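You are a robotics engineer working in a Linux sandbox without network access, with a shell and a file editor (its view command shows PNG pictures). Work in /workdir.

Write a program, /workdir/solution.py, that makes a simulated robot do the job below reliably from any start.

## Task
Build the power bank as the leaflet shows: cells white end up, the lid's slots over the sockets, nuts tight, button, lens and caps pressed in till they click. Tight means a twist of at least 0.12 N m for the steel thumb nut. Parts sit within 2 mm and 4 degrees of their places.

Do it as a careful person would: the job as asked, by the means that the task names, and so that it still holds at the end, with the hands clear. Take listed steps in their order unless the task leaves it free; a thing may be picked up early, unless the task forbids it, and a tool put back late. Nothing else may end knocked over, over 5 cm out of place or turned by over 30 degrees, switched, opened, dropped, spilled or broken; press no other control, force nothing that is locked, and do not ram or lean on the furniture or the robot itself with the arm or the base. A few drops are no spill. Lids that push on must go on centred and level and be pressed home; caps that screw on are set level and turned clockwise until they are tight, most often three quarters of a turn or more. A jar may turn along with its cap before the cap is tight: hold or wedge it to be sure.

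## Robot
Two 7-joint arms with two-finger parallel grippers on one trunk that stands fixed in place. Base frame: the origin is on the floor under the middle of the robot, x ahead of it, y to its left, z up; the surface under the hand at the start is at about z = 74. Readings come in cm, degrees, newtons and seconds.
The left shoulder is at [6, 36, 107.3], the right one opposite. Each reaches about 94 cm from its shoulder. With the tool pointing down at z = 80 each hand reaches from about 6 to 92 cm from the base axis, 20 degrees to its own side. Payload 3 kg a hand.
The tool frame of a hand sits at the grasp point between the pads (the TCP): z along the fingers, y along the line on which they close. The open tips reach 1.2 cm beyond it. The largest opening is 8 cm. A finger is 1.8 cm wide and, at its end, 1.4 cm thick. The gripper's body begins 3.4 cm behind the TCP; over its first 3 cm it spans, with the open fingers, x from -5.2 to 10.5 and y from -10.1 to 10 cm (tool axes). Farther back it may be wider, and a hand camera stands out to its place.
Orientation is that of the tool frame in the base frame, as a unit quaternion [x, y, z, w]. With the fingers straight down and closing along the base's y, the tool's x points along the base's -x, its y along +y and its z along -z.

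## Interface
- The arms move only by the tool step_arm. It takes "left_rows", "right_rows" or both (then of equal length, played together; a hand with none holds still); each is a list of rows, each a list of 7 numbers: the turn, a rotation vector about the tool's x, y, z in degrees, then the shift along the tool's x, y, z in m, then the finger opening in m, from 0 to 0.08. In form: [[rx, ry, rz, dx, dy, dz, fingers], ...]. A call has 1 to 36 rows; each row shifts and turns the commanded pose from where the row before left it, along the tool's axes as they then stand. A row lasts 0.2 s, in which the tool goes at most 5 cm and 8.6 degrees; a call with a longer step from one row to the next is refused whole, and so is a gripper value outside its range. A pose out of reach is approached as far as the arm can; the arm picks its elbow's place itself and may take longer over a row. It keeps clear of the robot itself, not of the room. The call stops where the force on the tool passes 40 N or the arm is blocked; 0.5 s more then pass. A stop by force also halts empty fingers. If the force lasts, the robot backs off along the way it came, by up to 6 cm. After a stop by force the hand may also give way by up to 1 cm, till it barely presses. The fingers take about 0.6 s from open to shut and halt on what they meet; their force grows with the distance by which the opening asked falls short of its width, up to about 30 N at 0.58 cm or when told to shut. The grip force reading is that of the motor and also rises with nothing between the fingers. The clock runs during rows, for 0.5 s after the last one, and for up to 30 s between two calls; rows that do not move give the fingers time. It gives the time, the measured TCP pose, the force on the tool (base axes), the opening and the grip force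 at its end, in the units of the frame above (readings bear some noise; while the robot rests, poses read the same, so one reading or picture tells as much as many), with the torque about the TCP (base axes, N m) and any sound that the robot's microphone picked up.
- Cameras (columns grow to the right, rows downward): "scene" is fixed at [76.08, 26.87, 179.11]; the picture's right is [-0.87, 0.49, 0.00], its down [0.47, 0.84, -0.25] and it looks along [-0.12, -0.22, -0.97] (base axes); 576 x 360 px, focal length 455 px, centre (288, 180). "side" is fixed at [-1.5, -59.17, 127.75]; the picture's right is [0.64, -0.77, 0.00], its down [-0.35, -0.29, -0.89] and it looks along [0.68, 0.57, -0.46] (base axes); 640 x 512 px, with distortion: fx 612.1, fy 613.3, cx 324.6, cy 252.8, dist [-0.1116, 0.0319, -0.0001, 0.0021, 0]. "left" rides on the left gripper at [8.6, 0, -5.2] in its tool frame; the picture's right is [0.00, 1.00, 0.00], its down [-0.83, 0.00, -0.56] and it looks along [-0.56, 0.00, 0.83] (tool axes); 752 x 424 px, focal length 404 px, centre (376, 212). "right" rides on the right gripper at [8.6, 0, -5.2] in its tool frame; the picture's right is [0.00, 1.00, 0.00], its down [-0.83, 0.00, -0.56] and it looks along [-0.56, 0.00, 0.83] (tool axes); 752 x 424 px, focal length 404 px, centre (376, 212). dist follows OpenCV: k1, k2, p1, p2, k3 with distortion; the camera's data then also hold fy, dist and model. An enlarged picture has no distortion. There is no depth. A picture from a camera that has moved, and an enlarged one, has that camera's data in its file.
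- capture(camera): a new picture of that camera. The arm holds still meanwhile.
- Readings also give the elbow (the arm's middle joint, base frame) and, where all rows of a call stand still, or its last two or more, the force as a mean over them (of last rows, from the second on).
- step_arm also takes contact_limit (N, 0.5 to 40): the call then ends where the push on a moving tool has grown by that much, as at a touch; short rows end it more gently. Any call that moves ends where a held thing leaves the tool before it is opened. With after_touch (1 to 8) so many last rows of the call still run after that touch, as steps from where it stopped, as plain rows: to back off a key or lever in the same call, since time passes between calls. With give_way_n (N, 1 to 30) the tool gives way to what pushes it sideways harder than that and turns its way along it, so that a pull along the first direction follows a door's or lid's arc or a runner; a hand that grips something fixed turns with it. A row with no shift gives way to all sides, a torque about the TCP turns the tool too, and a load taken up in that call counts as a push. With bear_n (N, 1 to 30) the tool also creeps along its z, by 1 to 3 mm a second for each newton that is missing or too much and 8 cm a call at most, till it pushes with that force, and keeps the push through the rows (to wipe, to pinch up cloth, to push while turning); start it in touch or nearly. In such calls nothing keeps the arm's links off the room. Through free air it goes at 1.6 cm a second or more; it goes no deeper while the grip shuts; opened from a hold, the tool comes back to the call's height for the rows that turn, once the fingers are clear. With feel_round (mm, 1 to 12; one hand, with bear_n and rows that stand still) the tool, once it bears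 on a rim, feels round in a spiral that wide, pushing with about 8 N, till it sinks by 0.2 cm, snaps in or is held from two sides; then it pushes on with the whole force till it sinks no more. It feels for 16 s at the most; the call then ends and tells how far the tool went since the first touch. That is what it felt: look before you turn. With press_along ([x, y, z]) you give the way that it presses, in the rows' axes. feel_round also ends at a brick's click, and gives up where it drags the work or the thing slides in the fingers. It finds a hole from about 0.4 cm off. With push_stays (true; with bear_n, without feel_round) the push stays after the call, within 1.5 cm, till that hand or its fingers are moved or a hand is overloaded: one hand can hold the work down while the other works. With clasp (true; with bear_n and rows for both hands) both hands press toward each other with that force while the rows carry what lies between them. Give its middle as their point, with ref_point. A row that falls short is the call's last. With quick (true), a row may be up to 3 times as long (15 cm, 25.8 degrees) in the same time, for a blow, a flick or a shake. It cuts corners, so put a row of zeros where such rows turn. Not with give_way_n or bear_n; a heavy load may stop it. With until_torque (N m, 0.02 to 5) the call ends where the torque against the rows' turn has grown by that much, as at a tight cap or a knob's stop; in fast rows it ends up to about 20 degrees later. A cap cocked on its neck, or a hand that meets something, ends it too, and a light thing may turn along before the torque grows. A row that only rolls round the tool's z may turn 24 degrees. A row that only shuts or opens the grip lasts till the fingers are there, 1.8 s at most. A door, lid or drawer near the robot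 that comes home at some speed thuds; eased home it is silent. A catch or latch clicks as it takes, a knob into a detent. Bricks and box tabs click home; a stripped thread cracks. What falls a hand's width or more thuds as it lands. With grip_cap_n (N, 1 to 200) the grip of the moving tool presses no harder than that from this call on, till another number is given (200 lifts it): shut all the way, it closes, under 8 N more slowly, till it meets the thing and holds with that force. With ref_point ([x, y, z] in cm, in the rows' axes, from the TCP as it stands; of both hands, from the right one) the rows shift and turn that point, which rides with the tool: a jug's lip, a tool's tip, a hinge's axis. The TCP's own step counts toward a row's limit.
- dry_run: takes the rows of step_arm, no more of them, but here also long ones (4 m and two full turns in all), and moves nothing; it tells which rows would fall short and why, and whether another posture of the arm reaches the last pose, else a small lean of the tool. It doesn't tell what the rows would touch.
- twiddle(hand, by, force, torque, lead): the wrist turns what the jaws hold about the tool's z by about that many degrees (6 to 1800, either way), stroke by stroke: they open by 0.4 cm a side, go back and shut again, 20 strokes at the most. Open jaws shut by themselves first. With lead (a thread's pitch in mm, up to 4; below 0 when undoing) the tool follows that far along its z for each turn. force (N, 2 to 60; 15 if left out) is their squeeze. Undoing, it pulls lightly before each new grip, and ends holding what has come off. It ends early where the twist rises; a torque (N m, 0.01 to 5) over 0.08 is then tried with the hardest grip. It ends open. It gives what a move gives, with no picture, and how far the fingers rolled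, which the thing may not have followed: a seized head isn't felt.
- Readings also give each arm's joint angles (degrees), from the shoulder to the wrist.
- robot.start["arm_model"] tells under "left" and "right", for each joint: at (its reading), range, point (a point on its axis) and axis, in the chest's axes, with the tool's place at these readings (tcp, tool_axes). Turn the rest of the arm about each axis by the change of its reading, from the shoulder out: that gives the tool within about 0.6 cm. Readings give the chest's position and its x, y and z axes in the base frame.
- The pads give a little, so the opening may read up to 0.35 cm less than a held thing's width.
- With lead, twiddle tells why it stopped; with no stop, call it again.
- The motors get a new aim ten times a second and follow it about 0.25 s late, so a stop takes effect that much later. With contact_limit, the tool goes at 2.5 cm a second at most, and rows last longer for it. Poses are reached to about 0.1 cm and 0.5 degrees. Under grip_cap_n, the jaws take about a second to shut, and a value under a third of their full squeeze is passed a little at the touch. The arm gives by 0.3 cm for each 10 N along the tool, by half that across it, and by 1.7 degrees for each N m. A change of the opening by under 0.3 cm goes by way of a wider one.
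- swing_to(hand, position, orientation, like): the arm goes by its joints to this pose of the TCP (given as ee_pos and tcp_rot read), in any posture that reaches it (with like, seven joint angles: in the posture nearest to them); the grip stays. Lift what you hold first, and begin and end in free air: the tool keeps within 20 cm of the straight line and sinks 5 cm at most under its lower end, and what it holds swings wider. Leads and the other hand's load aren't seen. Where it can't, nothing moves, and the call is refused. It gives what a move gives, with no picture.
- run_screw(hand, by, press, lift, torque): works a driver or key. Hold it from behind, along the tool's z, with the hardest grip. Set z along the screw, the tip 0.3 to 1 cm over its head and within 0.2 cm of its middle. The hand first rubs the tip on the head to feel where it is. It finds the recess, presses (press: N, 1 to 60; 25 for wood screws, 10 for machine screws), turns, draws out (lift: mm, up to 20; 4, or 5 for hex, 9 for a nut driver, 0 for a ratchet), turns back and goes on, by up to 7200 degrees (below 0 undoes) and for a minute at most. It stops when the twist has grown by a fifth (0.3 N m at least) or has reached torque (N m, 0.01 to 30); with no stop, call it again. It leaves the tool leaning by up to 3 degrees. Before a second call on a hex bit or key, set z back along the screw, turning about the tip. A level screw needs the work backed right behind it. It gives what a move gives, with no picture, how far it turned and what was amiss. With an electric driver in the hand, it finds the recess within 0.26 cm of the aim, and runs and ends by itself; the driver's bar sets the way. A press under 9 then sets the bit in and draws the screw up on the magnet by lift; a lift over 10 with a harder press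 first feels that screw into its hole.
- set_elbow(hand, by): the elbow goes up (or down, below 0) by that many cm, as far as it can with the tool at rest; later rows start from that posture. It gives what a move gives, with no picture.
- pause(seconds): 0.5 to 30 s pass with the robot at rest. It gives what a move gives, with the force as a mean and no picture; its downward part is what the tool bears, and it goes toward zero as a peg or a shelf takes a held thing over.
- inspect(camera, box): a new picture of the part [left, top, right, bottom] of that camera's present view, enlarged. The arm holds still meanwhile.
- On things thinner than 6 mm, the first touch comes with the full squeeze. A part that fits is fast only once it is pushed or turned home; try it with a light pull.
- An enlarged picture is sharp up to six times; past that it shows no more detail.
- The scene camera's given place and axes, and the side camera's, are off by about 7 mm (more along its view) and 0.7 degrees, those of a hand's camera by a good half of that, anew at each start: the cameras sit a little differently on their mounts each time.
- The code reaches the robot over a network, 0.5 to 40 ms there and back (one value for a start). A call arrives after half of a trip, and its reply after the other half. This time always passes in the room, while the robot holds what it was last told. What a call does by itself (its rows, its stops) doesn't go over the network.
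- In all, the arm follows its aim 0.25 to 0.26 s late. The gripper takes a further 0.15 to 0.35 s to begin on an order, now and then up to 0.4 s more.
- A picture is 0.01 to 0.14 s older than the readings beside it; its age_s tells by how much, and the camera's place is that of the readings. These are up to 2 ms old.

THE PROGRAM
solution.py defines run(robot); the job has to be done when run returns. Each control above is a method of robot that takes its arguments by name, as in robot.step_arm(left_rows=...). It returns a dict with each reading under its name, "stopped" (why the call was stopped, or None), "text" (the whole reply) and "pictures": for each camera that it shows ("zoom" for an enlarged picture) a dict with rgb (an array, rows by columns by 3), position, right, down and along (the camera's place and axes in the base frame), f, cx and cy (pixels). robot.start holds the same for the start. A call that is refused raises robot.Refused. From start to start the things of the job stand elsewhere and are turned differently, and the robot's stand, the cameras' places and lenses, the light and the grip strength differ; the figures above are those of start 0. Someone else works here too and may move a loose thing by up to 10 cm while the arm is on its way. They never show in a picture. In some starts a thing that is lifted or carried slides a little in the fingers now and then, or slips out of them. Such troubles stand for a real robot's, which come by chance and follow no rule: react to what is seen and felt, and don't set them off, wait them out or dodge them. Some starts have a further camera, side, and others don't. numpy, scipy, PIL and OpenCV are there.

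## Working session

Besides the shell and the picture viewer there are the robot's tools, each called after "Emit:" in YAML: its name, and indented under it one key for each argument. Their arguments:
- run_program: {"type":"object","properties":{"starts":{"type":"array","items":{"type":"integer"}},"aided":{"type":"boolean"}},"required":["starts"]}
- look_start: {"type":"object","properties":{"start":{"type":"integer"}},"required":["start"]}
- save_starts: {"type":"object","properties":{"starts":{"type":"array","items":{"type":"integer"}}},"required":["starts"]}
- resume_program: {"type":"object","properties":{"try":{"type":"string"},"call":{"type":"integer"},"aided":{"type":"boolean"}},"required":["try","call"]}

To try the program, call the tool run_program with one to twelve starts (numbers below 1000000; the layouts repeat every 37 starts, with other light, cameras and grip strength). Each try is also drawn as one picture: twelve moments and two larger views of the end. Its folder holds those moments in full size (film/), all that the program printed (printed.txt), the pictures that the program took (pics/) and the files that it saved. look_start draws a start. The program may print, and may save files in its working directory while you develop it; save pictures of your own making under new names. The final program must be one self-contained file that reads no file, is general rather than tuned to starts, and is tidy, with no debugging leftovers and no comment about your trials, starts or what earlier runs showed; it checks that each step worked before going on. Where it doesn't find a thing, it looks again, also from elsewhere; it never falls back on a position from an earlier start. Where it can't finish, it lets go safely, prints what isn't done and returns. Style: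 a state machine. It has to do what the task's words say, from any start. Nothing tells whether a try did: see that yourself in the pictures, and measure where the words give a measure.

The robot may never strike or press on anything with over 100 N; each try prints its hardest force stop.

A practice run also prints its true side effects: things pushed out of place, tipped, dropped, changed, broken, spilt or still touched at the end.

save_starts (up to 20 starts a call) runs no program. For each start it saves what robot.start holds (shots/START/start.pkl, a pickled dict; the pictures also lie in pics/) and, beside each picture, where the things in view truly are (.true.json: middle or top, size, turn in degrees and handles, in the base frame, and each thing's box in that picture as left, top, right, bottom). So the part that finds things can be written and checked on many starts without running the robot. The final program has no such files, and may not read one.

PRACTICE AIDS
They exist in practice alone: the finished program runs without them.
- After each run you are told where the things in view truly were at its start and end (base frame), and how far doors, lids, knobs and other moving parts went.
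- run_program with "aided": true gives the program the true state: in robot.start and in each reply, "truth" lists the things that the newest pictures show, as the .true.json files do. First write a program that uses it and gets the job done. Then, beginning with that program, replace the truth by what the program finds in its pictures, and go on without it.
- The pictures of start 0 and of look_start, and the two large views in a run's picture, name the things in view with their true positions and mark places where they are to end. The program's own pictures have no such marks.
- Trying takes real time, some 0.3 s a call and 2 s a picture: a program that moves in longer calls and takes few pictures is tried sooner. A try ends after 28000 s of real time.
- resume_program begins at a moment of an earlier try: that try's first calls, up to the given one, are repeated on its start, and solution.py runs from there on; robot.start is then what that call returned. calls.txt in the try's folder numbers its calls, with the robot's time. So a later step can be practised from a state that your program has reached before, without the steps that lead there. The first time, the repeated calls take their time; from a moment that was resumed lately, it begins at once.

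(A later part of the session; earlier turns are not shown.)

View /workdir/v/m1.png

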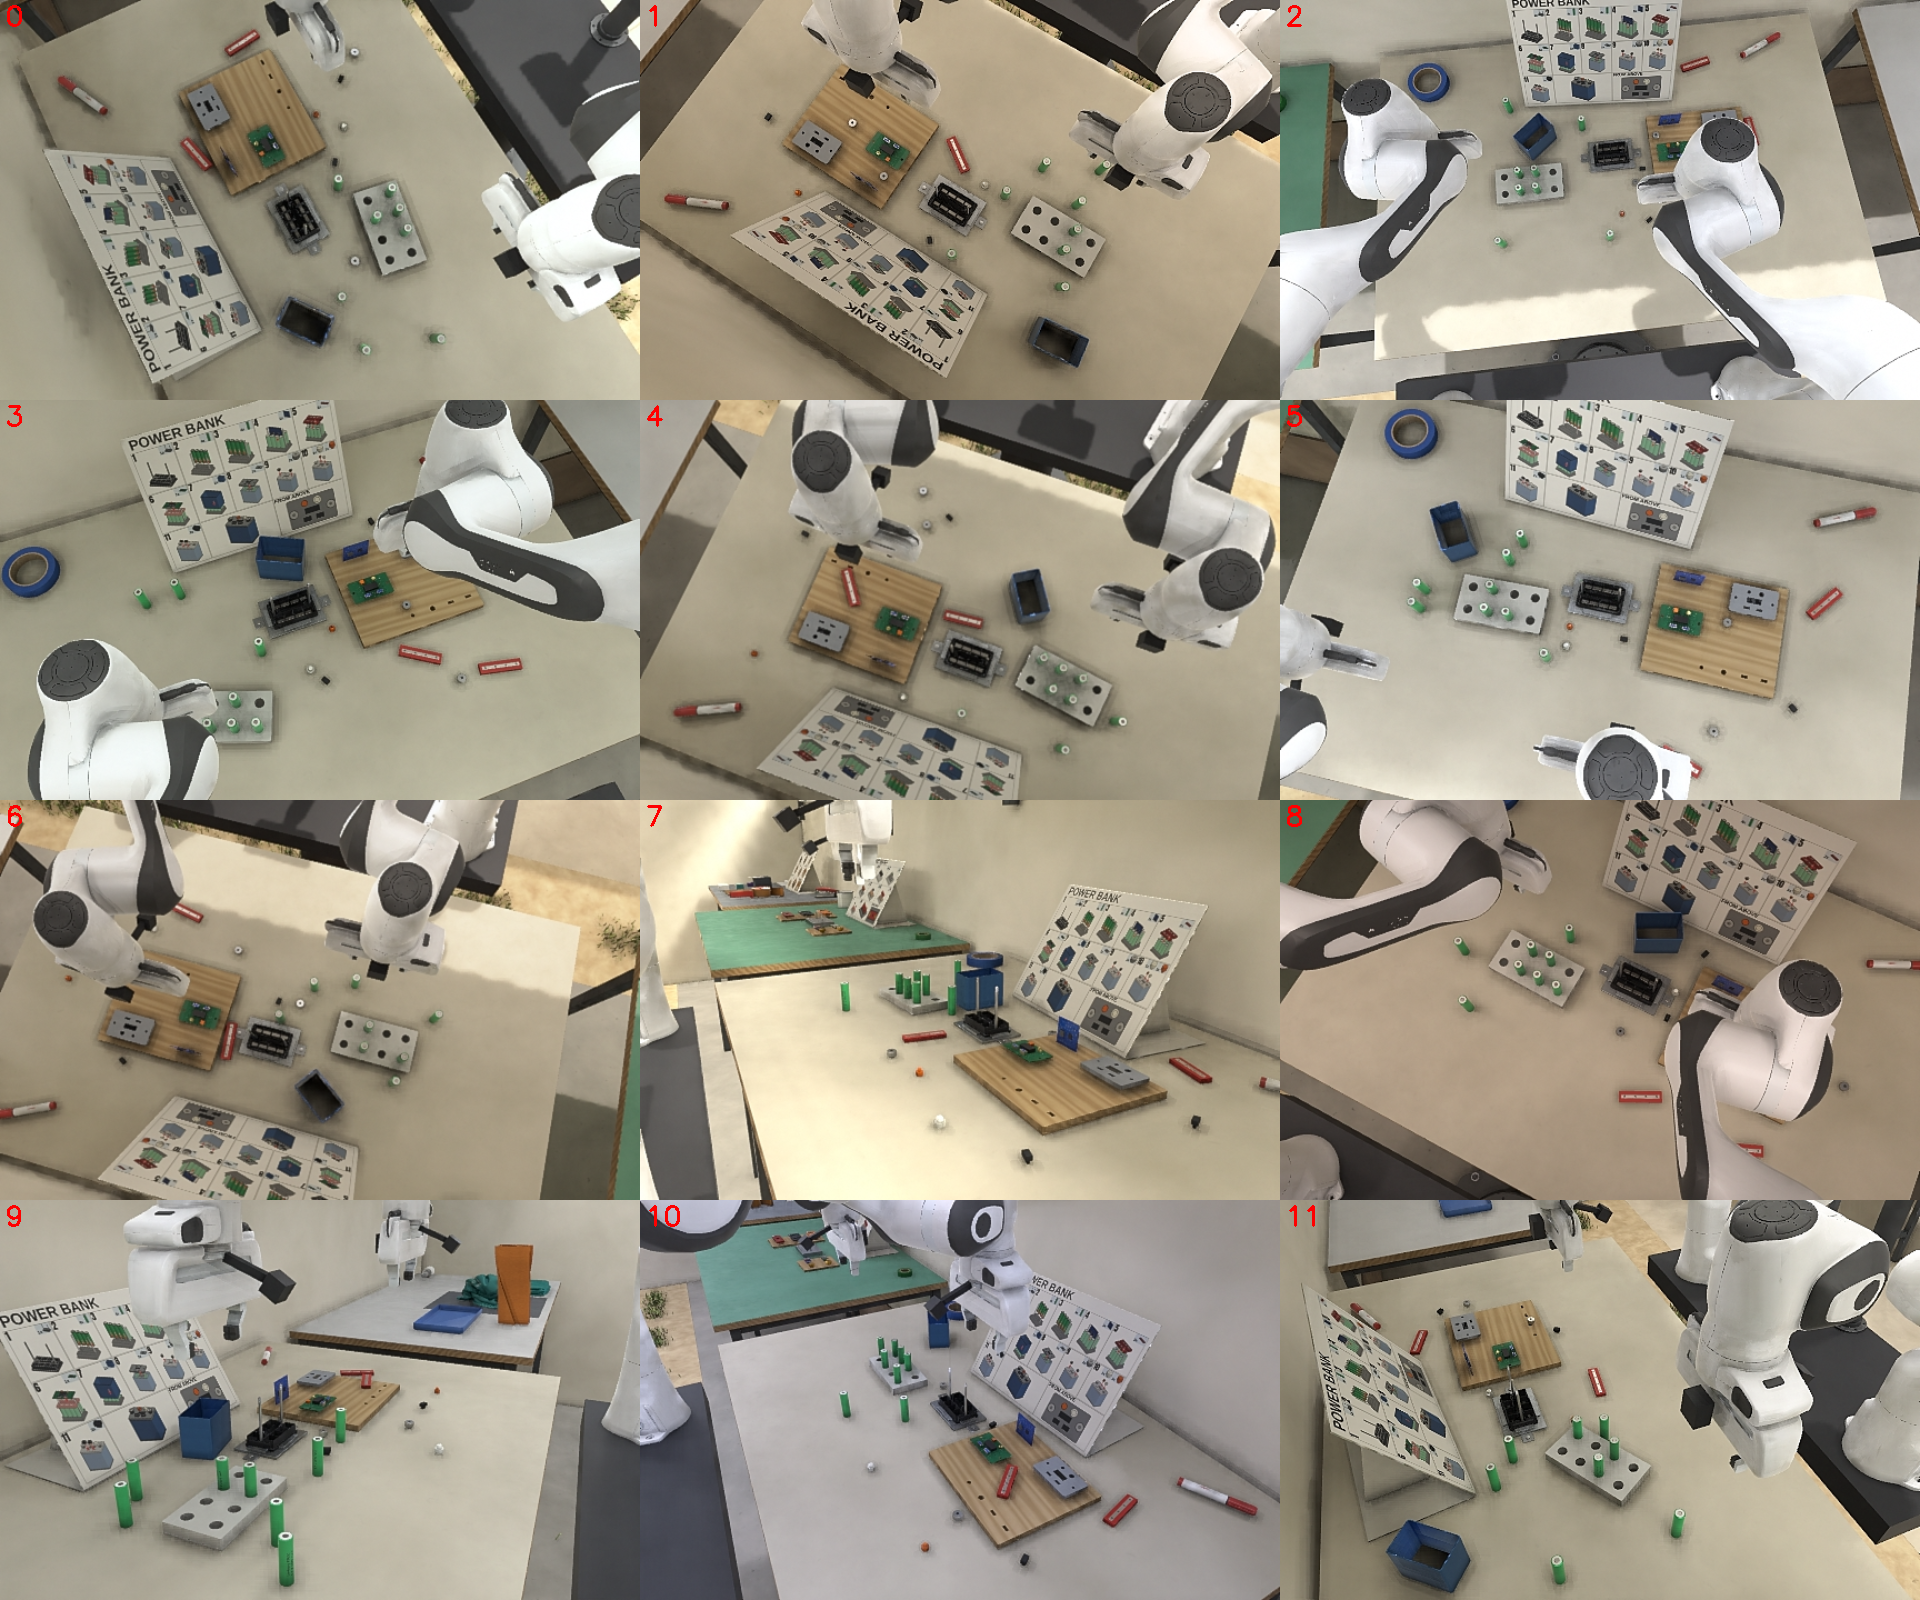

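```bash
cd /workdir; python3 - <<'E'
import pickle,json,numpy as np
for s in range(37):
    seen={}
    for c in ['scene','right','left','side']:
        t=json.load(open(f'shots/{s}/pics/000_{c}.true.json'))
        for x in t['things']: seen[(x['name'],tuple(x['centre']))]=x
    out=[]
    for (n,c),x in sorted(seen.items()):
        n={'lithium cell':'c','upright charging board':'UP','contact bar':'bar','socket board':'SB','aluminium sleeve':'SL','power bank lid':'LID','steel thumb nut':'nut'}.get(n,n)
        out.append(f"{n}({c[0]:.0f},{c[1]:.0f},{c[2]:.1f}"+(f",{x['yaw']:.0f}" if n not in('c','nut') else '')+(f" T{x['tilt']}" if x['tilt'] else '')+")")
    print(s,' '.join(out))
E
```

```text
0 SL(78,25,77.9,-53) bar(61,-38,74.4,8) bar(82,-18,74.4,103) c(50,10,77.6) c(50,14,77.6) c(51,18,77.6) c(55,13,77.6) c(56,40,77.2) c(58,3,77.2) c(69,24,77.2) c(70,35,77.2) LID(74,-26,76.5,-90) SB(68,-12,76.7,-90) nut(39,-23,74.6) nut(63,19,74.6) UP(76,-12,77.4,-90 T3)
1 SL(82,28,77.9,96) bar(45,-42,74.4,37) bar(59,-10,74.4,-125) c(45,19,77.2) c(51,8,77.2) c(55,18,77.2) c(61,20,77.6) c(61,4,77.2) c(65,20,77.6) c(72,24,77.2) c(78,1,77.2) LID(73,-38,76.5,-91) SB(66,-23,76.7,-91) nut(65,-34,76.0) nut(72,-21,76.0) UP(75,-24,77.4,-91 T3)
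2 SL(75,10,77.9,-50) bar(71,-50,74.4,-176) bar(94,-38,74.4,104) c(46,-7,77.2) c(48,21,77.2) c(61,11,77.6) c(61,15,77.6) c(65,11,77.6) c(65,15,77.6) c(78,-3,77.2) c(86,17,77.2) LID(74,-41,76.5,-90) SB(68,-27,76.7,-90) nut(60,-16,74.6) nut(73,-23,76.0) UP(76,-27,77.4,-90 T3)
3 SL(80,-6,77.9,-116) bar(43,-40,74.4,78) bar(51,-26,74.4,-124) c(48,9,77.6) c(48,29,77.2) c(49,13,77.6) c(50,17,77.6) c(54,11,77.6) c(62,4,77.2) c(81,16,77.2) c(81,23,77.2) LID(74,-36,76.5,-90) SB(68,-22,76.7,-90) nut(43,-32,74.6) nut(61,-27,76.0) UP(76,-22,77.4,-90 T3)
4 SL(53,13,77.9,-148) bar(61,1,74.4,95) bar(63,-25,75.8,37) c(64,20,77.6) c(65,24,77.6) c(66,28,77.6) c(70,23,77.6) c(70,28,77.6) c(71,38,77.2) c(80,29,77.2) c(80,8,77.2) LID(74,-26,76.5,-90) SB(68,-12,76.7,-90) nut(36,-18,74.6) nut(44,-14,74.6) UP(76,-12,77.4,-90 T3)
5 SL(85,23,77.9,-148) bar(50,-32,74.4,-109) bar(88,-56,74.4,-39) c(64,-2,77.2) c(69,26,77.2) c(70,12,77.6) c(71,7,77.6) c(73,26,77.2) c(75,12,77.6) c(83,10,77.2) c(87,9,77.2) LID(84,-41,76.5,-90) SB(78,-27,76.7,-90) nut(57,-38,74.6) nut(79,-36,76.0) UP(86,-27,77.4,-90 T3)
6 SL(78,19,77.9,54) bar(44,-24,74.4,-102) bar(71,-4,74.6,-173 T8) c(51,20,77.2) c(54,11,77.2) c(54,40,77.2) c(61,26,77.6) c(63,6,77.2) c(65,26,77.6) c(65,35,77.6) c(71,34,77.2) LID(74,-26,76.5,-90) SB(68,-12,76.7,-90) nut(50,-8,74.6) nut(59,9,74.6) UP(76,-12,77.4,-90 T3)
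7 SL(76,20,77.9,1) bar(56,7,74.4,172) bar(90,-28,74.4,-103) c(47,31,77.2) c(60,32,77.6) c(61,27,77.6) c(61,23,77.6) c(65,32,77.6) c(66,28,77.6) c(67,17,77.2) c(79,38,77.2) LID(74,-26,76.5,-90) SB(68,-12,76.7,-90) nut(47,1,74.6) nut(78,-5,74.6) UP(76,-12,77.4,-90 T3)
8 SL(80,-4,77.9,-63) bar(48,-38,74.4,-68) bar(48,-16,74.4,116) c(49,24,77.2) c(59,31,77.2) c(60,9,77.6) c(60,13,77.6) c(60,18,77.6) c(65,13,77.6) c(65,17,77.6) c(72,12,77.2) LID(74,-36,76.5,-90) SB(68,-22,76.7,-90) nut(58,-6,74.6) nut(68,-51,74.6) UP(76,-22,77.4,-90 T3)
9 SL(78,7,77.9,-77) bar(64,-36,75.8,108) bar(70,-45,74.4,-152) c(48,34,77.2) c(52,27,77.2) c(56,8,77.2) c(58,-6,77.2) c(61,21,77.6) c(65,21,77.6) c(74,32,77.2) c(78,26,77.2) LID(74,-31,76.5,-90) SB(68,-17,76.7,-90) nut(48,-18,74.6) nut(61,-6,74.6) UP(76,-17,77.4,-90 T3)
10 SL(82,41,77.9,67) bar(65,-22,75.8,43) bar(80,-37,74.4,-165) c(45,16,77.2) c(57,8,77.2) c(61,21,77.6) c(61,30,77.6) c(63,39,77.2) c(65,26,77.6) c(65,30,77.6) c(65,35,77.6) LID(74,-26,76.5,-90) SB(68,-12,76.7,-90) nut(53,-24,74.6) nut(71,16,74.6) UP(76,-12,77.4,-90 T3)
11 SL(90,28,77.9,-39) bar(50,-2,74.4,83) bar(86,-32,74.4,70) c(51,37,77.2) c(55,13,77.2) c(55,19,77.6) c(59,22,77.6) c(60,12,77.6) c(72,38,77.2) c(73,12,77.2) c(78,17,77.2) LID(74,-31,76.5,-90) SB(68,-17,76.7,-90) nut(59,-28,76.0) nut(72,-44,74.6) UP(76,-17,77.4,-90 T3)
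12 SL(78,-0,77.9,106) bar(80,-16,74.4,-151) bar(81,-32,74.4,102) c(55,18,77.2) c(55,0,77.2) c(57,28,77.2) c(61,30,77.2) c(63,10,77.6) c(65,-1,77.2) c(67,9,77.6) c(68,14,77.6) LID(74,-41,76.5,-90) SB(68,-27,76.7,-90) nut(58,-15,74.6) nut(60,-5,74.6) UP(76,-27,77.4,-90 T3)
13 SL(50,-3,77.9,5) bar(44,-18,74.4,99) bar(48,-31,74.4,171) c(63,14,77.6) c(63,40,77.2) c(65,10,77.6) c(67,17,77.6) c(67,7,77.6) c(69,13,77.6) c(79,3,77.2) c(93,20,77.2) LID(74,-36,76.5,-90) SB(68,-22,76.7,-90) nut(54,-47,74.6) nut(59,-10,74.6) UP(76,-22,77.4,-90 T3)
14 SL(61,-5,77.9,-27) bar(58,-27,75.3,149 T12) bar(66,-58,74.4,-177) c(59,20,77.2) c(64,18,77.6) c(66,14,77.6) c(68,10,77.6) c(69,20,77.6) c(71,16,77.6) c(85,20,77.2) c(85,-10,77.2) LID(80,-41,76.5,-90) SB(72,-27,76.7,-90) nut(52,-38,74.6) nut(86,-21,74.6) UP(81,-27,77.4,-90 T3)
15 SL(86,11,77.9,-131) bar(62,-48,74.4,35) bar(66,-21,75.5,-59 T15) c(62,18,77.2) c(68,6,77.6) c(69,10,77.6) c(70,14,77.6) c(74,9,77.6) c(75,13,77.6) c(82,21,77.2) c(84,1,77.2) LID(84,-41,76.5,-90) SB(78,-27,76.7,-90) nut(56,-21,74.6) nut(65,-38,74.6) UP(86,-27,77.4,-90 T3)
16 SL(80,38,77.9,-168) bar(49,-27,74.4,11) bar(57,-19,75.8,132) c(42,28,77.2) c(46,34,77.2) c(53,32,77.2) c(60,25,77.6) c(60,21,77.6) c(65,25,77.6) c(75,24,77.2) c(79,16,77.2) LID(74,-26,76.5,-90) SB(68,-12,76.7,-90) nut(59,9,74.6) nut(86,-23,74.6) UP(76,-12,77.4,-90 T3)
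17 SL(49,-6,77.9,170) bar(58,-44,75.1,-63 T40) bar(88,-24,74.4,97 T180) c(60,6,77.2) c(66,6,77.6) c(66,11,77.6) c(70,29,77.2) c(71,-0,77.2) c(80,7,77.2) c(84,-8,77.2) c(87,15,77.2) LID(80,-41,76.5,-90) SB(72,-27,76.7,-90) nut(54,-20,74.6) nut(64,-28,76.0) UP(81,-27,77.4,-90 T3)
18 SL(78,28,77.9,9) bar(46,-14,74.4,-63) bar(79,4,74.4,128) c(48,33,77.2) c(51,23,77.2) c(56,13,77.2) c(62,28,77.6) c(67,24,77.6) c(67,28,77.6) c(71,41,77.2) c(77,21,77.2) LID(74,-26,76.5,-90) SB(68,-12,76.7,-90) nut(42,-24,74.6) nut(74,-3,74.6 T180) UP(76,-12,77.4,-90 T3)
19 SL(48,28,77.9,-84) bar(57,-32,75.8,117) bar(59,-15,75.8,-106) c(53,2,77.2) c(55,8,77.2) c(57,29,77.2) c(66,22,77.6) c(70,13,77.6) c(70,17,77.6) c(77,29,77.2) c(78,36,77.2) LID(74,-34,76.5,-98) SB(70,-19,76.7,-98) nut(61,-6,74.6) nut(70,-26,76.0) UP(78,-20,77.4,-98 T3)
20 SL(83,7,77.9,62) bar(57,-40,74.4,-131) bar(69,-19,74.4,8) c(55,7,77.2) c(55,25,77.2) c(60,24,77.2) c(66,6,77.6) c(66,15,77.6) c(70,6,77.6) c(70,11,77.6) c(83,17,77.2) LID(82,-43,76.5,-96) SB(77,-29,76.7,-96) nut(72,-50,74.8 T33) nut(76,-54,74.9 T90) UP(86,-30,77.4,-96 T3)
21 SL(65,-14,77.9,84) bar(53,-14,74.4,-7) bar(57,-31,74.4,-162) c(55,11,77.2) c(64,4,77.2) c(72,10,77.6) c(76,16,77.6) c(77,11,77.6) c(82,28,77.2) c(90,8,77.2) c(91,-12,77.2) LID(84,-41,76.5,-90) SB(78,-27,76.7,-90) nut(81,-54,74.6) nut(84,-32,76.0) UP(86,-27,77.4,-90 T3)
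22 SL(57,-15,77.9,171) bar(55,-26,75.4,-60 T17) bar(83,-55,74.4,107) c(51,17,77.2) c(52,11,77.2) c(61,1,77.6) c(61,6,77.6) c(65,6,77.6) c(77,10,77.2) c(77,-13,77.2) c(80,19,77.2) LID(74,-46,76.5,-90) SB(68,-32,76.7,-90) nut(46,-32,74.6) nut(56,-7,74.6) UP(76,-32,77.4,-90 T3)
23 SL(41,-5,77.9,47) bar(51,-20,74.4,-119) bar(62,-58,74.4,-172) c(50,14,77.2) c(60,15,77.6) c(61,10,77.6) c(62,-2,77.2) c(63,3,77.2) c(65,16,77.6) c(66,11,77.6) c(79,8,77.2) LID(74,-46,76.5,-90) SB(68,-32,76.7,-90) nut(72,-22,74.9 T90) nut(83,-34,74.6) UP(76,-32,77.4,-90 T3)
24 SL(84,10,77.9,156) bar(49,-38,74.4,-169) bar(92,-40,74.4,148) c(48,7,77.2) c(59,8,77.2) c(60,22,77.2) c(66,11,77.6) c(69,26,77.2) c(70,15,77.6) c(75,7,77.2) c(88,-11,77.2) LID(80,-41,76.5,-90) SB(72,-27,76.7,-90) nut(49,-27,74.6) nut(65,-33,76.0) UP(81,-27,77.4,-90 T3)
25 SL(76,13,77.9,98) bar(53,-6,74.4,82) bar(61,-55,74.4,-16) c(49,9,77.6) c(49,13,77.6) c(54,13,77.6) c(54,29,77.2) c(62,31,77.2) c(62,1,77.2) c(68,17,77.2) c(78,-8,77.2) LID(74,-36,76.5,-90) SB(68,-22,76.7,-90) nut(62,-6,74.6) nut(64,-49,74.6) UP(76,-22,77.4,-90 T3)
26 SL(78,25,77.9,-75) bar(46,-31,74.4,-144) bar(58,-20,75.8,117) c(44,17,77.2) c(48,12,77.2) c(54,6,77.2) c(58,-3,77.2) c(60,34,77.2) c(63,20,77.6) c(68,19,77.6) c(68,24,77.6) LID(74,-36,76.5,-90) SB(68,-22,76.7,-90) nut(63,-35,76.0) nut(78,-6,74.6) UP(76,-22,77.4,-90 T3)
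27 SL(78,31,77.9,-84) bar(49,-28,74.4,172) bar(54,-4,74.4,-82) c(44,10,77.2) c(54,8,77.2) c(61,11,77.6) c(61,32,77.2) c(65,20,77.6) c(71,26,77.2) c(76,13,77.2) c(79,9,77.2) LID(74,-36,76.5,-90) SB(68,-22,76.7,-90) nut(73,-29,76.0) nut(80,-47,74.6) UP(76,-22,77.4,-90 T3)
28 SL(71,12,77.9,111) bar(40,-30,74.4,-105) bar(80,-8,74.4,-64) c(46,16,77.6) c(48,12,77.6) c(50,18,77.6) c(51,-6,77.2) c(52,14,77.6) c(58,-3,77.2) c(62,23,77.2) c(72,24,77.2) LID(78,-36,76.5,-88) SB(71,-22,76.7,-88) nut(62,5,74.6) nut(62,-8,74.6) UP(80,-22,77.4,-88 T3)
29 SL(92,31,77.9,157) bar(46,-14,74.4,170) bar(59,-14,75.8,45) c(47,37,77.2) c(58,2,77.2) c(59,18,77.2) c(59,39,77.2) c(66,24,77.6) c(66,28,77.6) c(70,23,77.6) c(71,28,77.6) LID(74,-26,76.5,-90) SB(68,-12,76.7,-90) nut(46,-38,74.6) nut(62,4,74.6) UP(76,-12,77.4,-90 T3)
30 SL(80,17,77.9,-99) bar(57,-17,75.8,-156) bar(90,-19,74.4,-130) c(53,12,77.2) c(61,26,77.6) c(61,30,77.6) c(64,14,77.2) c(65,26,77.6) c(65,30,77.6) c(68,46,77.2) c(76,32,77.2) LID(74,-26,76.5,-90) SB(68,-12,76.7,-90) nut(52,3,74.6) nut(60,-2,74.6) UP(76,-12,77.4,-90 T3)
31 SL(86,18,77.9,137) bar(59,-48,75.7,29 T24) bar(80,-2,74.4,77) c(51,9,77.2) c(63,20,77.6) c(64,15,77.6) c(64,11,77.6) c(68,20,77.6) c(68,16,77.6) c(70,26,77.2) c(72,1,77.2) LID(74,-41,76.5,-90) SB(68,-27,76.7,-90) nut(54,-38,74.9 T90) nut(73,-30,76.0) UP(76,-27,77.4,-90 T3)
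32 SL(79,23,77.9,105) bar(57,-53,74.4,-162) bar(79,-5,74.4,35) c(46,-4,77.2) c(46,17,77.2) c(55,16,77.2) c(55,25,77.2) c(61,21,77.6) c(66,16,77.6) c(66,21,77.6) c(78,4,77.2) LID(74,-36,76.5,-90) SB(68,-22,76.7,-90) nut(53,-14,74.6) nut(76,-47,74.6) UP(76,-22,77.4,-90 T3)
33 SL(84,28,77.9,34) bar(41,-26,74.4,-71) bar(71,-50,75.2,109 T10) c(45,26,77.2) c(53,18,77.2) c(54,-5,77.2) c(60,13,77.6) c(60,9,77.6) c(64,13,77.6) c(74,6,77.2) c(77,18,77.2) LID(78,-41,76.5,-96) SB(73,-26,76.7,-96) nut(60,-10,74.6) nut(78,-9,74.6) UP(81,-27,77.4,-96 T3)
34 SL(49,16,77.9,102) bar(42,-36,74.4,-97) bar(43,-17,74.4,105) c(55,0,77.2) c(56,25,77.2) c(56,5,77.2) c(57,-6,77.2) c(59,12,77.2) c(71,9,77.6) c(74,26,77.2) c(76,15,77.2) LID(79,-43,76.5,-93) SB(72,-29,76.7,-93) nut(58,-56,74.6) nut(64,-1,74.6) UP(81,-29,77.4,-93 T3)
35 SL(83,23,77.9,18) bar(45,-28,74.4,-121) bar(57,-14,75.3,175 T11) c(59,22,77.2) c(63,8,77.2) c(67,22,77.6) c(68,11,77.2) c(71,27,77.6) c(72,23,77.6) c(76,39,77.2) c(86,34,77.2) LID(79,-29,76.5,-90) SB(72,-15,76.7,-90) nut(55,-5,74.6) nut(63,-0,74.6) UP(80,-15,77.4,-90 T3)
36 SL(83,19,77.9,95) bar(75,-40,74.4,50) bar(83,-3,74.4,8) c(50,27,77.2) c(56,36,77.2) c(57,13,77.2) c(66,27,77.6) c(71,26,77.6) c(72,31,77.6) c(78,37,77.2) c(81,10,77.2) LID(80,-26,76.5,-90) SB(72,-12,76.7,-90) nut(65,16,74.6) nut(70,-22,76.0) UP(81,-12,77.4,-90 T3)
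```

Emit:
look_start:
  start: 5

```text
time_s: 0.0
left_ee_pos: [53.66, 26.78, 100.57]
left_tcp_rot: [0.0, 1.0, 0.0, 0.0]
left_ft_force: [0.2, 0.1, -0.1]
left_ft_torque: [0.0, -0.01, 0.01]
left_width: 7.98
left_gripper_force: 0.2
left_joint angles: [6.0, -5.9, 4.9, 135.8, 0.7, 50.1, 10.5]
left_elbow: [10.68, 34.61, 139.55]
right_ee_pos: [47.93, -18.66, 104.87]
right_tcp_rot: [0.0, 1.0, 0.0, 0.0]
right_ft_force: [0.2, -0.2, 0.2]
right_ft_torque: [0.01, 0.03, -0.02]
right_width: 7.99
right_gripper_force: 0.1
right_joint angles: [14.5, -14.7, 7.7, 138.2, 2.3, 56.4, 20.7]
right_elbow: [5.46, -34.84, 139.92]
chest position: [-0.0, -0.01, 107.31]
chest axes: [[1.0, -0.0002, 0.0], [0.0002, 1.0, 0.0], [0.0, 0.0, 1.0]]
pictures: runs/003_start5/pics/000_scene.png, runs/003_start5/pics/000_right.png, runs/003_start5/pics/000_left.png, runs/003_start5/pics/000_side.png
```

```bash
cd /workdir; cat > dev/lib0.py <<'E'
import numpy as np, cv2, pickle, math
from scipy.spatial.transform import Rotation as Rot
DOWN=np.array([[-1.,0,0],[0,1,0],[0,0,-1]])
def Rz(d): return Rot.from_euler('z',d,degrees=True).as_matrix()
def Ry(d): return Rot.from_euler('y',d,degrees=True).as_matrix()
def Rx(d): return Rot.from_euler('x',d,degrees=True).as_matrix()
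class Bot:
    def __init__(s,robot):
        s.r=robot; s.last=robot.start; s.w={'left':8.,'right':8.}; s.n=0
    def pose(s,h):
        return np.array(s.last[h+'_ee_pos'],float),Rot.from_quat(s.last[h+'_tcp_rot']).as_matrix()
    def rows(s,p0,R0,p,R,w,step=4.,turn=8.):
        rv=Rot.from_matrix(R0.T@R).as_rotvec(degrees=True)
        n=max(1,math.ceil(np.linalg.norm(p-p0)/step),math.ceil(np.linalg.norm(rv)/turn))
        out=[];Rc=R0
        for i in range(n):
            d=Rc.T@(p-p0)/n/100
            out.append([*(rv/n),*d,w/100]); Rc=Rc@Rot.from_rotvec(rv/n,degrees=True).as_matrix()
        return [[float(a) for a in r] for r in out]
    def move(s,h,p,R=None,w=None,step=4.,**kw):
        p0,R0=s.pose(h)
        if R is None:R=R0
        if w is not None:s.w[h]=w
        rows=s.rows(p0,R0,np.array(p,float),R,s.w[h],step)
        for i in range(0,len(rows),36):
            s.last=s.r.step_arm(**{h+'_rows':rows[i:i+36]},**kw)
        p1,R1=s.pose(h)
        print('move',h,np.round(p,2),'err',np.round(p1-p,2),np.round(Rot.from_matrix(R.T@R1).as_rotvec(degrees=True),2),s.last['stopped'],list(s.last.get('pictures',{})))
        return s.last
    def save(s,name,pic):
        pickle.dump(pic,open(name+'.pkl','wb'))
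        cv2.imwrite(name+'.png',pic['rgb'][:,:,::-1])
    def shot(s,cam,name):
        r=s.r.capture(camera=cam); p=r['pictures'][cam]; s.save(name,p); return p
    def zoom(s,cam,box,name):
        r=s.r.inspect(camera=cam,box=[int(b) for b in box]); p=r['pictures']['zoom']; s.save(name,p); return p
E
cat > dev/e1.py <<'E'
def run(robot):
    b=Bot(robot)
    r=b.move('right',[72,0,106],Ry(-25)@DOWN)
    print(r['text']); print({k:v for k,v in r.items() if k not in('pictures','text')})
    p=b.shot('right','leaf')
    for i in range(3):
        for j in range(2):
            z=b.zoom('right',[i*250,j*212,i*250+252,j*212+212],f'leaf_{i}{j}')
    print({k:(v if k!='rgb' else v.shape) for k,v in z.items()})
E
cat dev/lib0.py dev/e1.py > solution.py
```

```text
(no output)
```

Emit:
run_program:
  starts: [0]
  aided: true

```text
start 0: the program ran to its end; ended at 3 s after 8 calls; force stops 0; side effects: none; picture: runs/004_start0/film.png
truly, at the start (base frame, cm): lithium cell middle [56.5, 39.7, 77.2], turned 61.0 degrees; lithium cell middle [51.1, 18.5, 77.6], turned -53.0 degrees; lithium cell middle [50.4, 14.1, 77.6], turned -6.0 degrees; lithium cell middle [49.6, 9.8, 77.6], turned 41.0 degrees; lithium cell middle [69.9, 34.7, 77.2], turned 99.0 degrees; lithium cell middle [69.1, 23.9, 77.2], turned -16.0 degrees; lithium cell middle [55.1, 13.3, 77.6], turned -178.0 degrees; lithium cell middle [58.2, 2.9, 77.2], turned -129.0 degrees; upright charging board middle [76.2, -12.0, 77.4], turned -90.0 degrees; contact bar middle [60.7, -37.9, 74.4], turned 8.0 degrees; contact bar middle [81.7, -18.2, 74.4], turned 103.0 degrees; socket board middle [67.5, -12.0, 76.7], turned -90.0 degrees; aluminium sleeve middle [77.5, 24.6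, 77.9], turned -53.0 degrees; power bank lid middle [74.5, -26.0, 76.5], turned -90.0 degrees; steel thumb nut middle [62.9, 18.7, 74.6], turned 131.0 degrees; steel thumb nut middle [39.2, -23.0, 74.6], turned -148.0 degrees
truly, at the end (base frame, cm): lithium cell middle [56.5, 39.7, 77.2], turned 61.0 degrees; lithium cell middle [51.1, 18.5, 77.6], turned -53.0 degrees; lithium cell middle [50.4, 14.1, 77.6], turned -6.0 degrees; lithium cell middle [49.6, 9.8, 77.6], turned 41.0 degrees; lithium cell middle [69.9, 34.7, 77.2], turned 99.0 degrees; lithium cell middle [69.1, 23.9, 77.2], turned -16.0 degrees; lithium cell middle [55.1, 13.3, 77.6], turned -178.0 degrees; lithium cell middle [58.2, 2.9, 77.2], turned -129.0 degrees; upright charging board middle [76.2, -12.0, 77.4], turned -90.0 degrees; contact bar middle [60.7, -37.9, 74.4], turned 8.0 degrees; contact bar middle [81.7, -18.2, 74.4], turned 103.0 degrees; socket board middle [67.5, -12.0, 76.7], turned -90.0 degrees; aluminium sleeve middle [77.5, 24.6, 77.9], turned -53.0 degrees; power bank lid middle [74.5, -26.0, 76.5], turned -90.0 degrees; steel thumb nut middle [62.9, 18.7, 74.6], turned 131.0 degrees; steel thumb nut middle [39.2, -23.0, 74.6], turned -148.0 degrees
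s': [[1.0, 0.0, 0.0], [0.0, 1.0, 0.0], [0.0, 0.0, 1.0]], 'truth': [{'name': 'lithium cell', 'centre': [56.5, 39.7, 77.2], 'size': [1.8, 1.8, 6.5], 'yaw': 61.0, 'tilt': 0, 'foot_top_z': [74.0, 80.5]}, {'name': 'lithium cell', 'centre': [51.1, 18.5, 77.6], 'size': [1.8, 1.8, 6.5], 'yaw': -53.0, 'tilt': 0, 'foot_top_z': [74.4, 80.9]}, {'name': 'lithium cell', 'centre': [50.4, 14.1, 77.6], 'size': [1.8, 1.8, 6.5], 'yaw': -6.0, 'tilt': 0, 'foot_top_z': [74.4, 80.9]}, {'name': 'lithium cell', 'centre': [49.6, 9.8, 77.6], 'size': [1.8, 1.8, 6.5], 'yaw': 41.0, 'tilt': 0, 'foot_top_z': [74.4, 80.9]}, {'name': 'lithium cell', 'centre': [69.9, 34.7, 77.2], 'size': [1.8, 1.8, 6.5], 'yaw': 99.0, 'tilt': 0, 'foot_top_z': [74.0, 80.5]}, {'name': 'lithium cell', 'centre': [69.1, 23.9, 77.2], 'size': [1.8, 1.8, 6.5], 'yaw': -16.0, 'tilt': 0, 'foot_top_z': [74.0, 80.5]}, {'name': 'lithium cell', 'centre': [55.1, 13.3, 77.6], 'size': [1.8, 1.8, 6.5], 'yaw': -178.0, 'tilt': 0, 'foot_top_z': [74.4, 80.9]}, {'name': 'lithium cell', 'centre': [58.2, 2.9, 77.2], 'size': [1.8, 1.8, 6.5], 'yaw': -129.0, 'tilt': 0, 'foot_top_z': [74.0, 80.5]}, {'name': 'upright charging board', 'centre': [76.2, -12.0, 77.4], 'size': [5.8, 0.8, 6.0], 'yaw': -90.0, 'tilt': 3, 'foot_top_z': [74.4, 80.4]}, {'name': 'contact bar', 'centre': [60.7, -37.9, 74.4], 'size': [8.5, 2.2, 0.9], 'yaw': 8.0, 'tilt': 0, 'foot_top_z': [74.0, 74.9]}, {'name': 'contact bar', 'centre': [81.7, -18.2, 74.4], 'size': [8.5, 2.2, 0.9], 'yaw': 103.0, 'tilt': 0, 'foot_top_z': [74.0, 74.9]}, {'name': 'socket board', 'centre': [67.5, -12.0, 76.7], 'size': [8.8, 5.0, 0.9], 'yaw': -90.0, 'tilt': 0, 'foot_top_z': [76.2, 77.1]}, {'name': 'aluminium sleeve', 'centre': [77.5, 24.6, 77.9], 'size': [9.6, 6.0, 7.8], 'yaw': -53.0, 'tilt': 0, 'foot_top_z':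 [74.0, 81.8]}, {'name': 'power bank lid', 'centre': [74.5, -26.0, 76.5], 'size': [9.6, 6.0, 0.7], 'yaw': -90.0, 'tilt': 0, 'foot_top_z': [76.2, 76.9]}, {'name': 'steel thumb nut', 'centre': [62.9, 18.7, 74.6], 'size': [1.8, 1.8, 1.3], 'yaw': 131.0, 'tilt': 0, 'foot_top_z': [74.0, 75.3]}, {'name': 'steel thumb nut', 'centre': [39.2, -23.0, 74.6], 'size': [1.8, 1.8, 1.3], 'yaw': -148.0, 'tilt': 0, 'foot_top_z': [74.0, 75.3]}]}
{'position': array([ 6.1890e+01, -3.0000e-02,  1.0715e+02]), 'right': array([1.8e-03, 1.0e+00, 5.0e-04]), 'down': array([ 0.5081, -0.0013,  0.8613]), 'along': array([ 0.8613, -0.0013, -0.5081]), 'f': 807.4, 'cx': 0.0, 'cy': 0.0, 'age_s': 0.035, 'rgb': (424, 752, 3)}
```

```bash
cd /workdir; ls runs/004_start0 runs/004_start0/*; cat runs/004_start0/calls.txt; head -c 1500 runs/004_start0/printed.txt
```

```text
runs/004_start0/calls.txt
runs/004_start0/film.png
runs/004_start0/leaf.pkl
runs/004_start0/leaf.png
runs/004_start0/leaf_00.pkl
runs/004_start0/leaf_00.png
runs/004_start0/leaf_01.pkl
runs/004_start0/leaf_01.png
runs/004_start0/leaf_10.pkl
runs/004_start0/leaf_10.png
runs/004_start0/leaf_11.pkl
runs/004_start0/leaf_11.png
runs/004_start0/leaf_20.pkl
runs/004_start0/leaf_20.png
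runs/004_start0/leaf_21.pkl
runs/004_start0/leaf_21.png
runs/004_start0/printed.txt
runs/004_start0/solution.py

runs/004_start0:
calls.txt
film
film.png
leaf.pkl
leaf.png
leaf_00.pkl
leaf_00.png
leaf_01.pkl
leaf_01.png
leaf_10.pkl
leaf_10.png
leaf_11.pkl
leaf_11.png
leaf_20.pkl
leaf_20.png
leaf_21.pkl
leaf_21.png
pics
printed.txt
solution.py

runs/004_start0/film:
00_0s.png
01_0s.png
02_0s.png
03_0s.png
04_0s.png
05_0s.png
06_3s.png
07_3s.png
08_3s.png
09_3s.png
10_3s.png
11_3s.png

runs/004_start0/pics:
000_left.json
000_left.png
000_right.json
000_right.png
000_scene.json
000_scene.png
000_side.json
000_side.png
002_right.json
002_right.png
003_zoom.json
003_zoom.png
004_zoom.json
004_zoom.png
005_zoom.json
005_zoom.png
006_zoom.json
006_zoom.png
007_zoom.json
007_zoom.png
008_zoom.json
008_zoom.png
1 2.5 s step_arm
2 2.5 s capture
3 2.6 s inspect
4 2.6 s inspect
5 2.6 s inspect
6 2.7 s inspect
7 2.7 s inspect
8 2.7 s inspect
move right [ 72   0 106] err [ 0.01 -0.12  0.1 ] [ 0.02 -0.18  0.11] None []
time_s: 2.5
left_ee_pos: [45.47, 31.81, 105.93]
left_tcp_rot: [0.0, 1.0, 0.0, 0.0]
left_ft_force: [-0.6, -0.4, -0.7]
left_ft_torque: [0.04, 0.01, -0.02]
left_width: 8.03
left_gripper_force: 0.0
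left_joint angles: [3.2, -25.7, 2.8, 146.7, 1.4, 59.0, 5.0]
left_elbow: [-0.26, 36.04, 139.66]
right_ee_pos: [72.01, -0.12, 106.1]
right_tcp_rot: [0.001, 0.976, 0.0, 0.218]
right_ft_force: [-0.2, 0.7, -0.8]
right_ft_torque: [0.0, -0.01, 0.0]
right_width: 8.01
right_gripper_force: 0.2
right_joint angles: [25.1, 26.5, 6.4, 90.3, -22.4, 43.4, 44.0]
right_elbow: [25.11, -26.08, 131.84]
right joints allow a turn about the tool's z of: [80.0, -270.0]
chest position: [-0.02, -0.0, 107.29]
chest axes: [[1.0, 0.0, 0.0], [0.0, 1.0, 0.0], [0.0, 0.0, 1.0]]
{'stopped': None, 'time_s': 2.5, 'left_ee_pos': [45.47, 31.81, 105.93], 'left_tcp_rot': [0.0, 1.0, 0.0, 0.0], 'left_ft_force': [-0.6, -0.4, -0.7], 'left_ft_torque': [0.04, 0.01, -0.02], 'left_width': 8.03, 'left_gripper_force': 0.0, 'left_joint angles': [3.2, -25.7, 2.8, 146.7, 1.4, 59.0, 5.0], 'left_elbow': [-0.26, 36.04, 139.66], 'right_ee_pos': [72.01, -0.12, 106.1], 'right_tcp_rot': [0.001, 0.976, 0.0, 0.218], 'right_ft_force': [-0.2, 0.7, -0.8], 'right_ft_torque': [0.0, -0.01, 0.0], 'right_width': 8.01, 'right_gripper_force': 0.2, 'right_joint angles': [25.1, 26.5, 6.4, 90.3, -22.4, 43.4, 44.0], 'right_elbow': [25.11, -26.08, 131.84], "right joints allow a turn abo
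```

View /workdir/runs/004_start0/leaf.png

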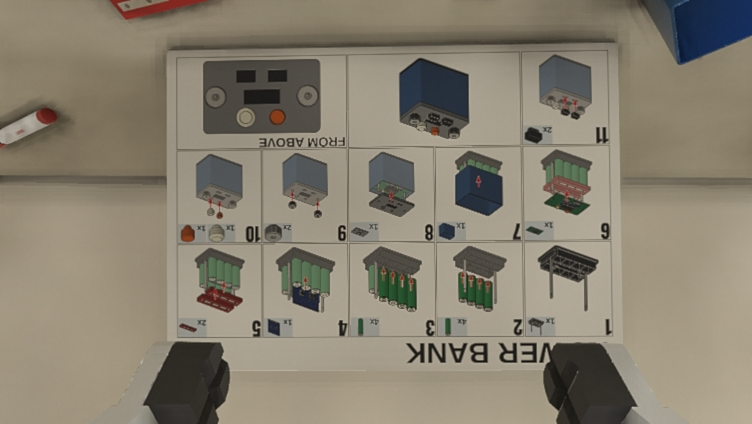

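```bash
cd /workdir; cat >> dev/lib0.py <<'E'
    def camto(s,h,target,dist,az=0,elev=90,w=None):
        """put camera h so that it looks at target from dist, elev degrees above horizontal, heading az"""
        R=Rz(az)@Ry(elev-55.7)@DOWN
        along=R@np.array([-0.5634,0,0.8262])
        c=np.array(target,float)-along*dist
        return s.move(h,c-R@np.array([8.65,0,-5.22]),R,w)
E
cat > dev/e1.py <<'E'
def run(robot):
    b=Bot(robot)
    r=b.move('right',[72,0,106],Ry(-25)@DOWN)
    k=0
    for j,(y0,y1) in enumerate([(243,338),(148,243),(52,148)]):
        for i in range(5):
            x1=612-i*87
            k+=1
            z=b.zoom('right',[x1-88,y0,x1+2,y1],f'panel_{k:02d}')
    b.zoom('right',[180,52,350,148],'above')
    b.zoom('right',[380,52,500,148],'final')
    b.move('right',[66,0,100],DOWN)
    base=[68.5,6.5,76]
    b.camto('right',base,26,0,56); b.shot('right','base_a'); b.zoom('right',[251,141,501,283],'base_az')
    b.camto('right',base,26,0,88); b.shot('right','base_b'); b.zoom('right',[251,141,501,283],'base_bz')
    b.camto('right',base,26,60,45); b.shot('right','base_c'); b.zoom('right',[221,101,531,283],'base_cz')
    for n,t in [('sb',[67.5,-12,77]),('up',[76.2,-12,77.4]),('lid',[74.5,-26,76.5]),('bar',[60.7,-37.9,74.4]),('btn',[53,-15,74.5]),('nut',[39.2,-23,74.6])]:
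        b.camto('right',t,22,0,60); b.shot('right',n+'_a'); b.zoom('right',[251,141,501,283],n+'_az')
E
cat dev/lib0.py dev/e1.py > solution.py
```

```text
(no output)
```

Emit:
run_program:
  starts: [0]

```text
start 0: the program ran to its end; ended at 19 s after 46 calls; force stops 0; side effects: none; picture: runs/005_start0/film.png
truly, at the start (base frame, cm): lithium cell middle [56.5, 39.7, 77.2], turned 61.0 degrees; lithium cell middle [51.1, 18.5, 77.6], turned -53.0 degrees; lithium cell middle [50.4, 14.1, 77.6], turned -6.0 degrees; lithium cell middle [49.6, 9.8, 77.6], turned 41.0 degrees; lithium cell middle [69.9, 34.7, 77.2], turned 99.0 degrees; lithium cell middle [69.1, 23.9, 77.2], turned -16.0 degrees; lithium cell middle [55.1, 13.3, 77.6], turned -178.0 degrees; lithium cell middle [58.2, 2.9, 77.2], turned -129.0 degrees; upright charging board middle [76.2, -12.0, 77.4], turned -90.0 degrees; contact bar middle [60.7, -37.9, 74.4], turned 8.0 degrees; contact bar middle [81.7, -18.2, 74.4], turned 103.0 degrees; socket board middle [67.5, -12.0, 76.7], turned -90.0 degrees; aluminium sleeve middle [77.5, 24.6, 77.9], turned -53.0 degrees; power bank lid middle [74.5, -26.0, 76.5], turned -90.0 degrees; steel thumb nut middle [62.9, 18.7, 74.6], turned 131.0 degrees; steel thumb nut middle [39.2, -23.0, 74.6], turned -148.0 degrees
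truly, at the end (base frame, cm): lithium cell middle [56.5, 39.7, 77.2], turned 61.0 degrees; lithium cell middle [51.1, 18.5, 77.6], turned -53.0 degrees; lithium cell middle [50.4, 14.1, 77.6], turned -6.0 degrees; lithium cell middle [49.6, 9.8, 77.6], turned 41.0 degrees; lithium cell middle [69.9, 34.7, 77.2], turned 99.0 degrees; lithium cell middle [69.1, 23.9, 77.2], turned -16.0 degrees; lithium cell middle [55.1, 13.3, 77.6], turned -178.0 degrees; lithium cell middle [58.2, 2.9, 77.2], turned -129.0 degrees; upright charging board middle [76.2, -12.0, 77.4], turned -90.0 degrees; contact bar middle [60.7, -37.9, 74.4], turned 8.0 degrees; contact bar middle [81.7, -18.2, 74.4], turned 103.0 degrees; socket board middle [67.5, -12.0, 76.7], turned -90.0 degrees; aluminium sleeve middle [77.5, 24.6, 77.9], turned -53.0 degrees; power bank lid middle [74.5, -26.0, 76.5], turned -90.0 degrees; steel thumb nut middle [62.9, 18.7, 74.6], turned 131.0 degrees; steel thumb nut middle [39.2, -23.0, 74.6], turned -148.0 degrees
move right [ 72   0 106] err [-0.06  0.03 -0.07] [ 0.22  0.18 -0.05] None []
move right [ 66   0 100] err [ 0.04 -0.07  0.16] [-0.34 -0.34  0.  ] None []
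move right [62.59  6.5  92.29] err [0.04 0.1  0.01] [0.23 0.04 0.12] None []
move right [72.12  6.5  92.95] err [-4.48  0.14 -0.4 ] [  0.03 -15.05  -0.11] None []
move right [64.04 -1.22 90.86] err [-0.21 -0.12 -0.1 ] [-0.16  0.15 -0.27] None []
move right [ 64.74 -12.    90.2 ] err [ 0.07  0.02 -0.08] [0.09 0.06 0.58] None []
move right [ 73.44 -12.    90.6 ] err [ 0.05 -0.04  0.22] [-0.22  0.06 -0.24] None []
move right [ 71.74 -26.    89.7 ] err [ 0.12  0.13 -0.16] [-0.34 -0.17 -0.24] None []
move right [ 57.94 -37.9   87.6 ] err [-0.25 -0.29  0.07] [ 0.45 -0.06  0.36] None []
move right [ 50.24 -15.    87.7 ] err [-0.23  0.32  0.15] [ 0.12  0.17 -0.11] None []
move right [ 36.44 -23.    87.8 ] err [ 0.16 -0.38 -0.23] [-0.34 -0.06 -0.01] None []
```

```bash
cd /workdir; cat > dev/grid.py <<'E'
import sys,cv2,numpy as np
out=sys.argv[1]; cols=int(sys.argv[2]); rot='-r' in sys.argv
fs=[f for f in sys.argv[3:] if not f.startswith('-')]
sc=[float(f[2:]) for f in sys.argv if f.startswith('-s')]
ims=[cv2.imread(f) for f in fs]
if rot: ims=[i[::-1,::-1].copy() for i in ims]
if sc: ims=[cv2.resize(i,None,fx=sc[0],fy=sc[0],interpolation=cv2.INTER_AREA if sc[0]<1 else cv2.INTER_CUBIC) for i in ims]
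for i,f in zip(ims,fs): cv2.putText(i,f.split('/')[-1][:-4],(4,14),0,0.5,(0,255,255),1)
h=max(i.shape[0] for i in ims); w=max(i.shape[1] for i in ims)
ims=[np.pad(i,((0,h-i.shape[0]),(0,w-i.shape[1]),(0,0))) for i in ims]
while len(ims)%cols: ims.append(np.zeros_like(ims[0]))
cv2.imwrite(out,np.vstack([np.hstack(ims[i:i+cols]) for i in range(0,len(ims),cols)]))
E
R=runs/005_start0; python3 dev/grid.py v/a.png 2 -r $R/panel_0[1-6].png;  python3 dev/grid.py v/b.png 2 -r $R/panel_0[7-9].png $R/panel_1[01].png $R/above.png $R/final.png
```

```text
(no output)
```

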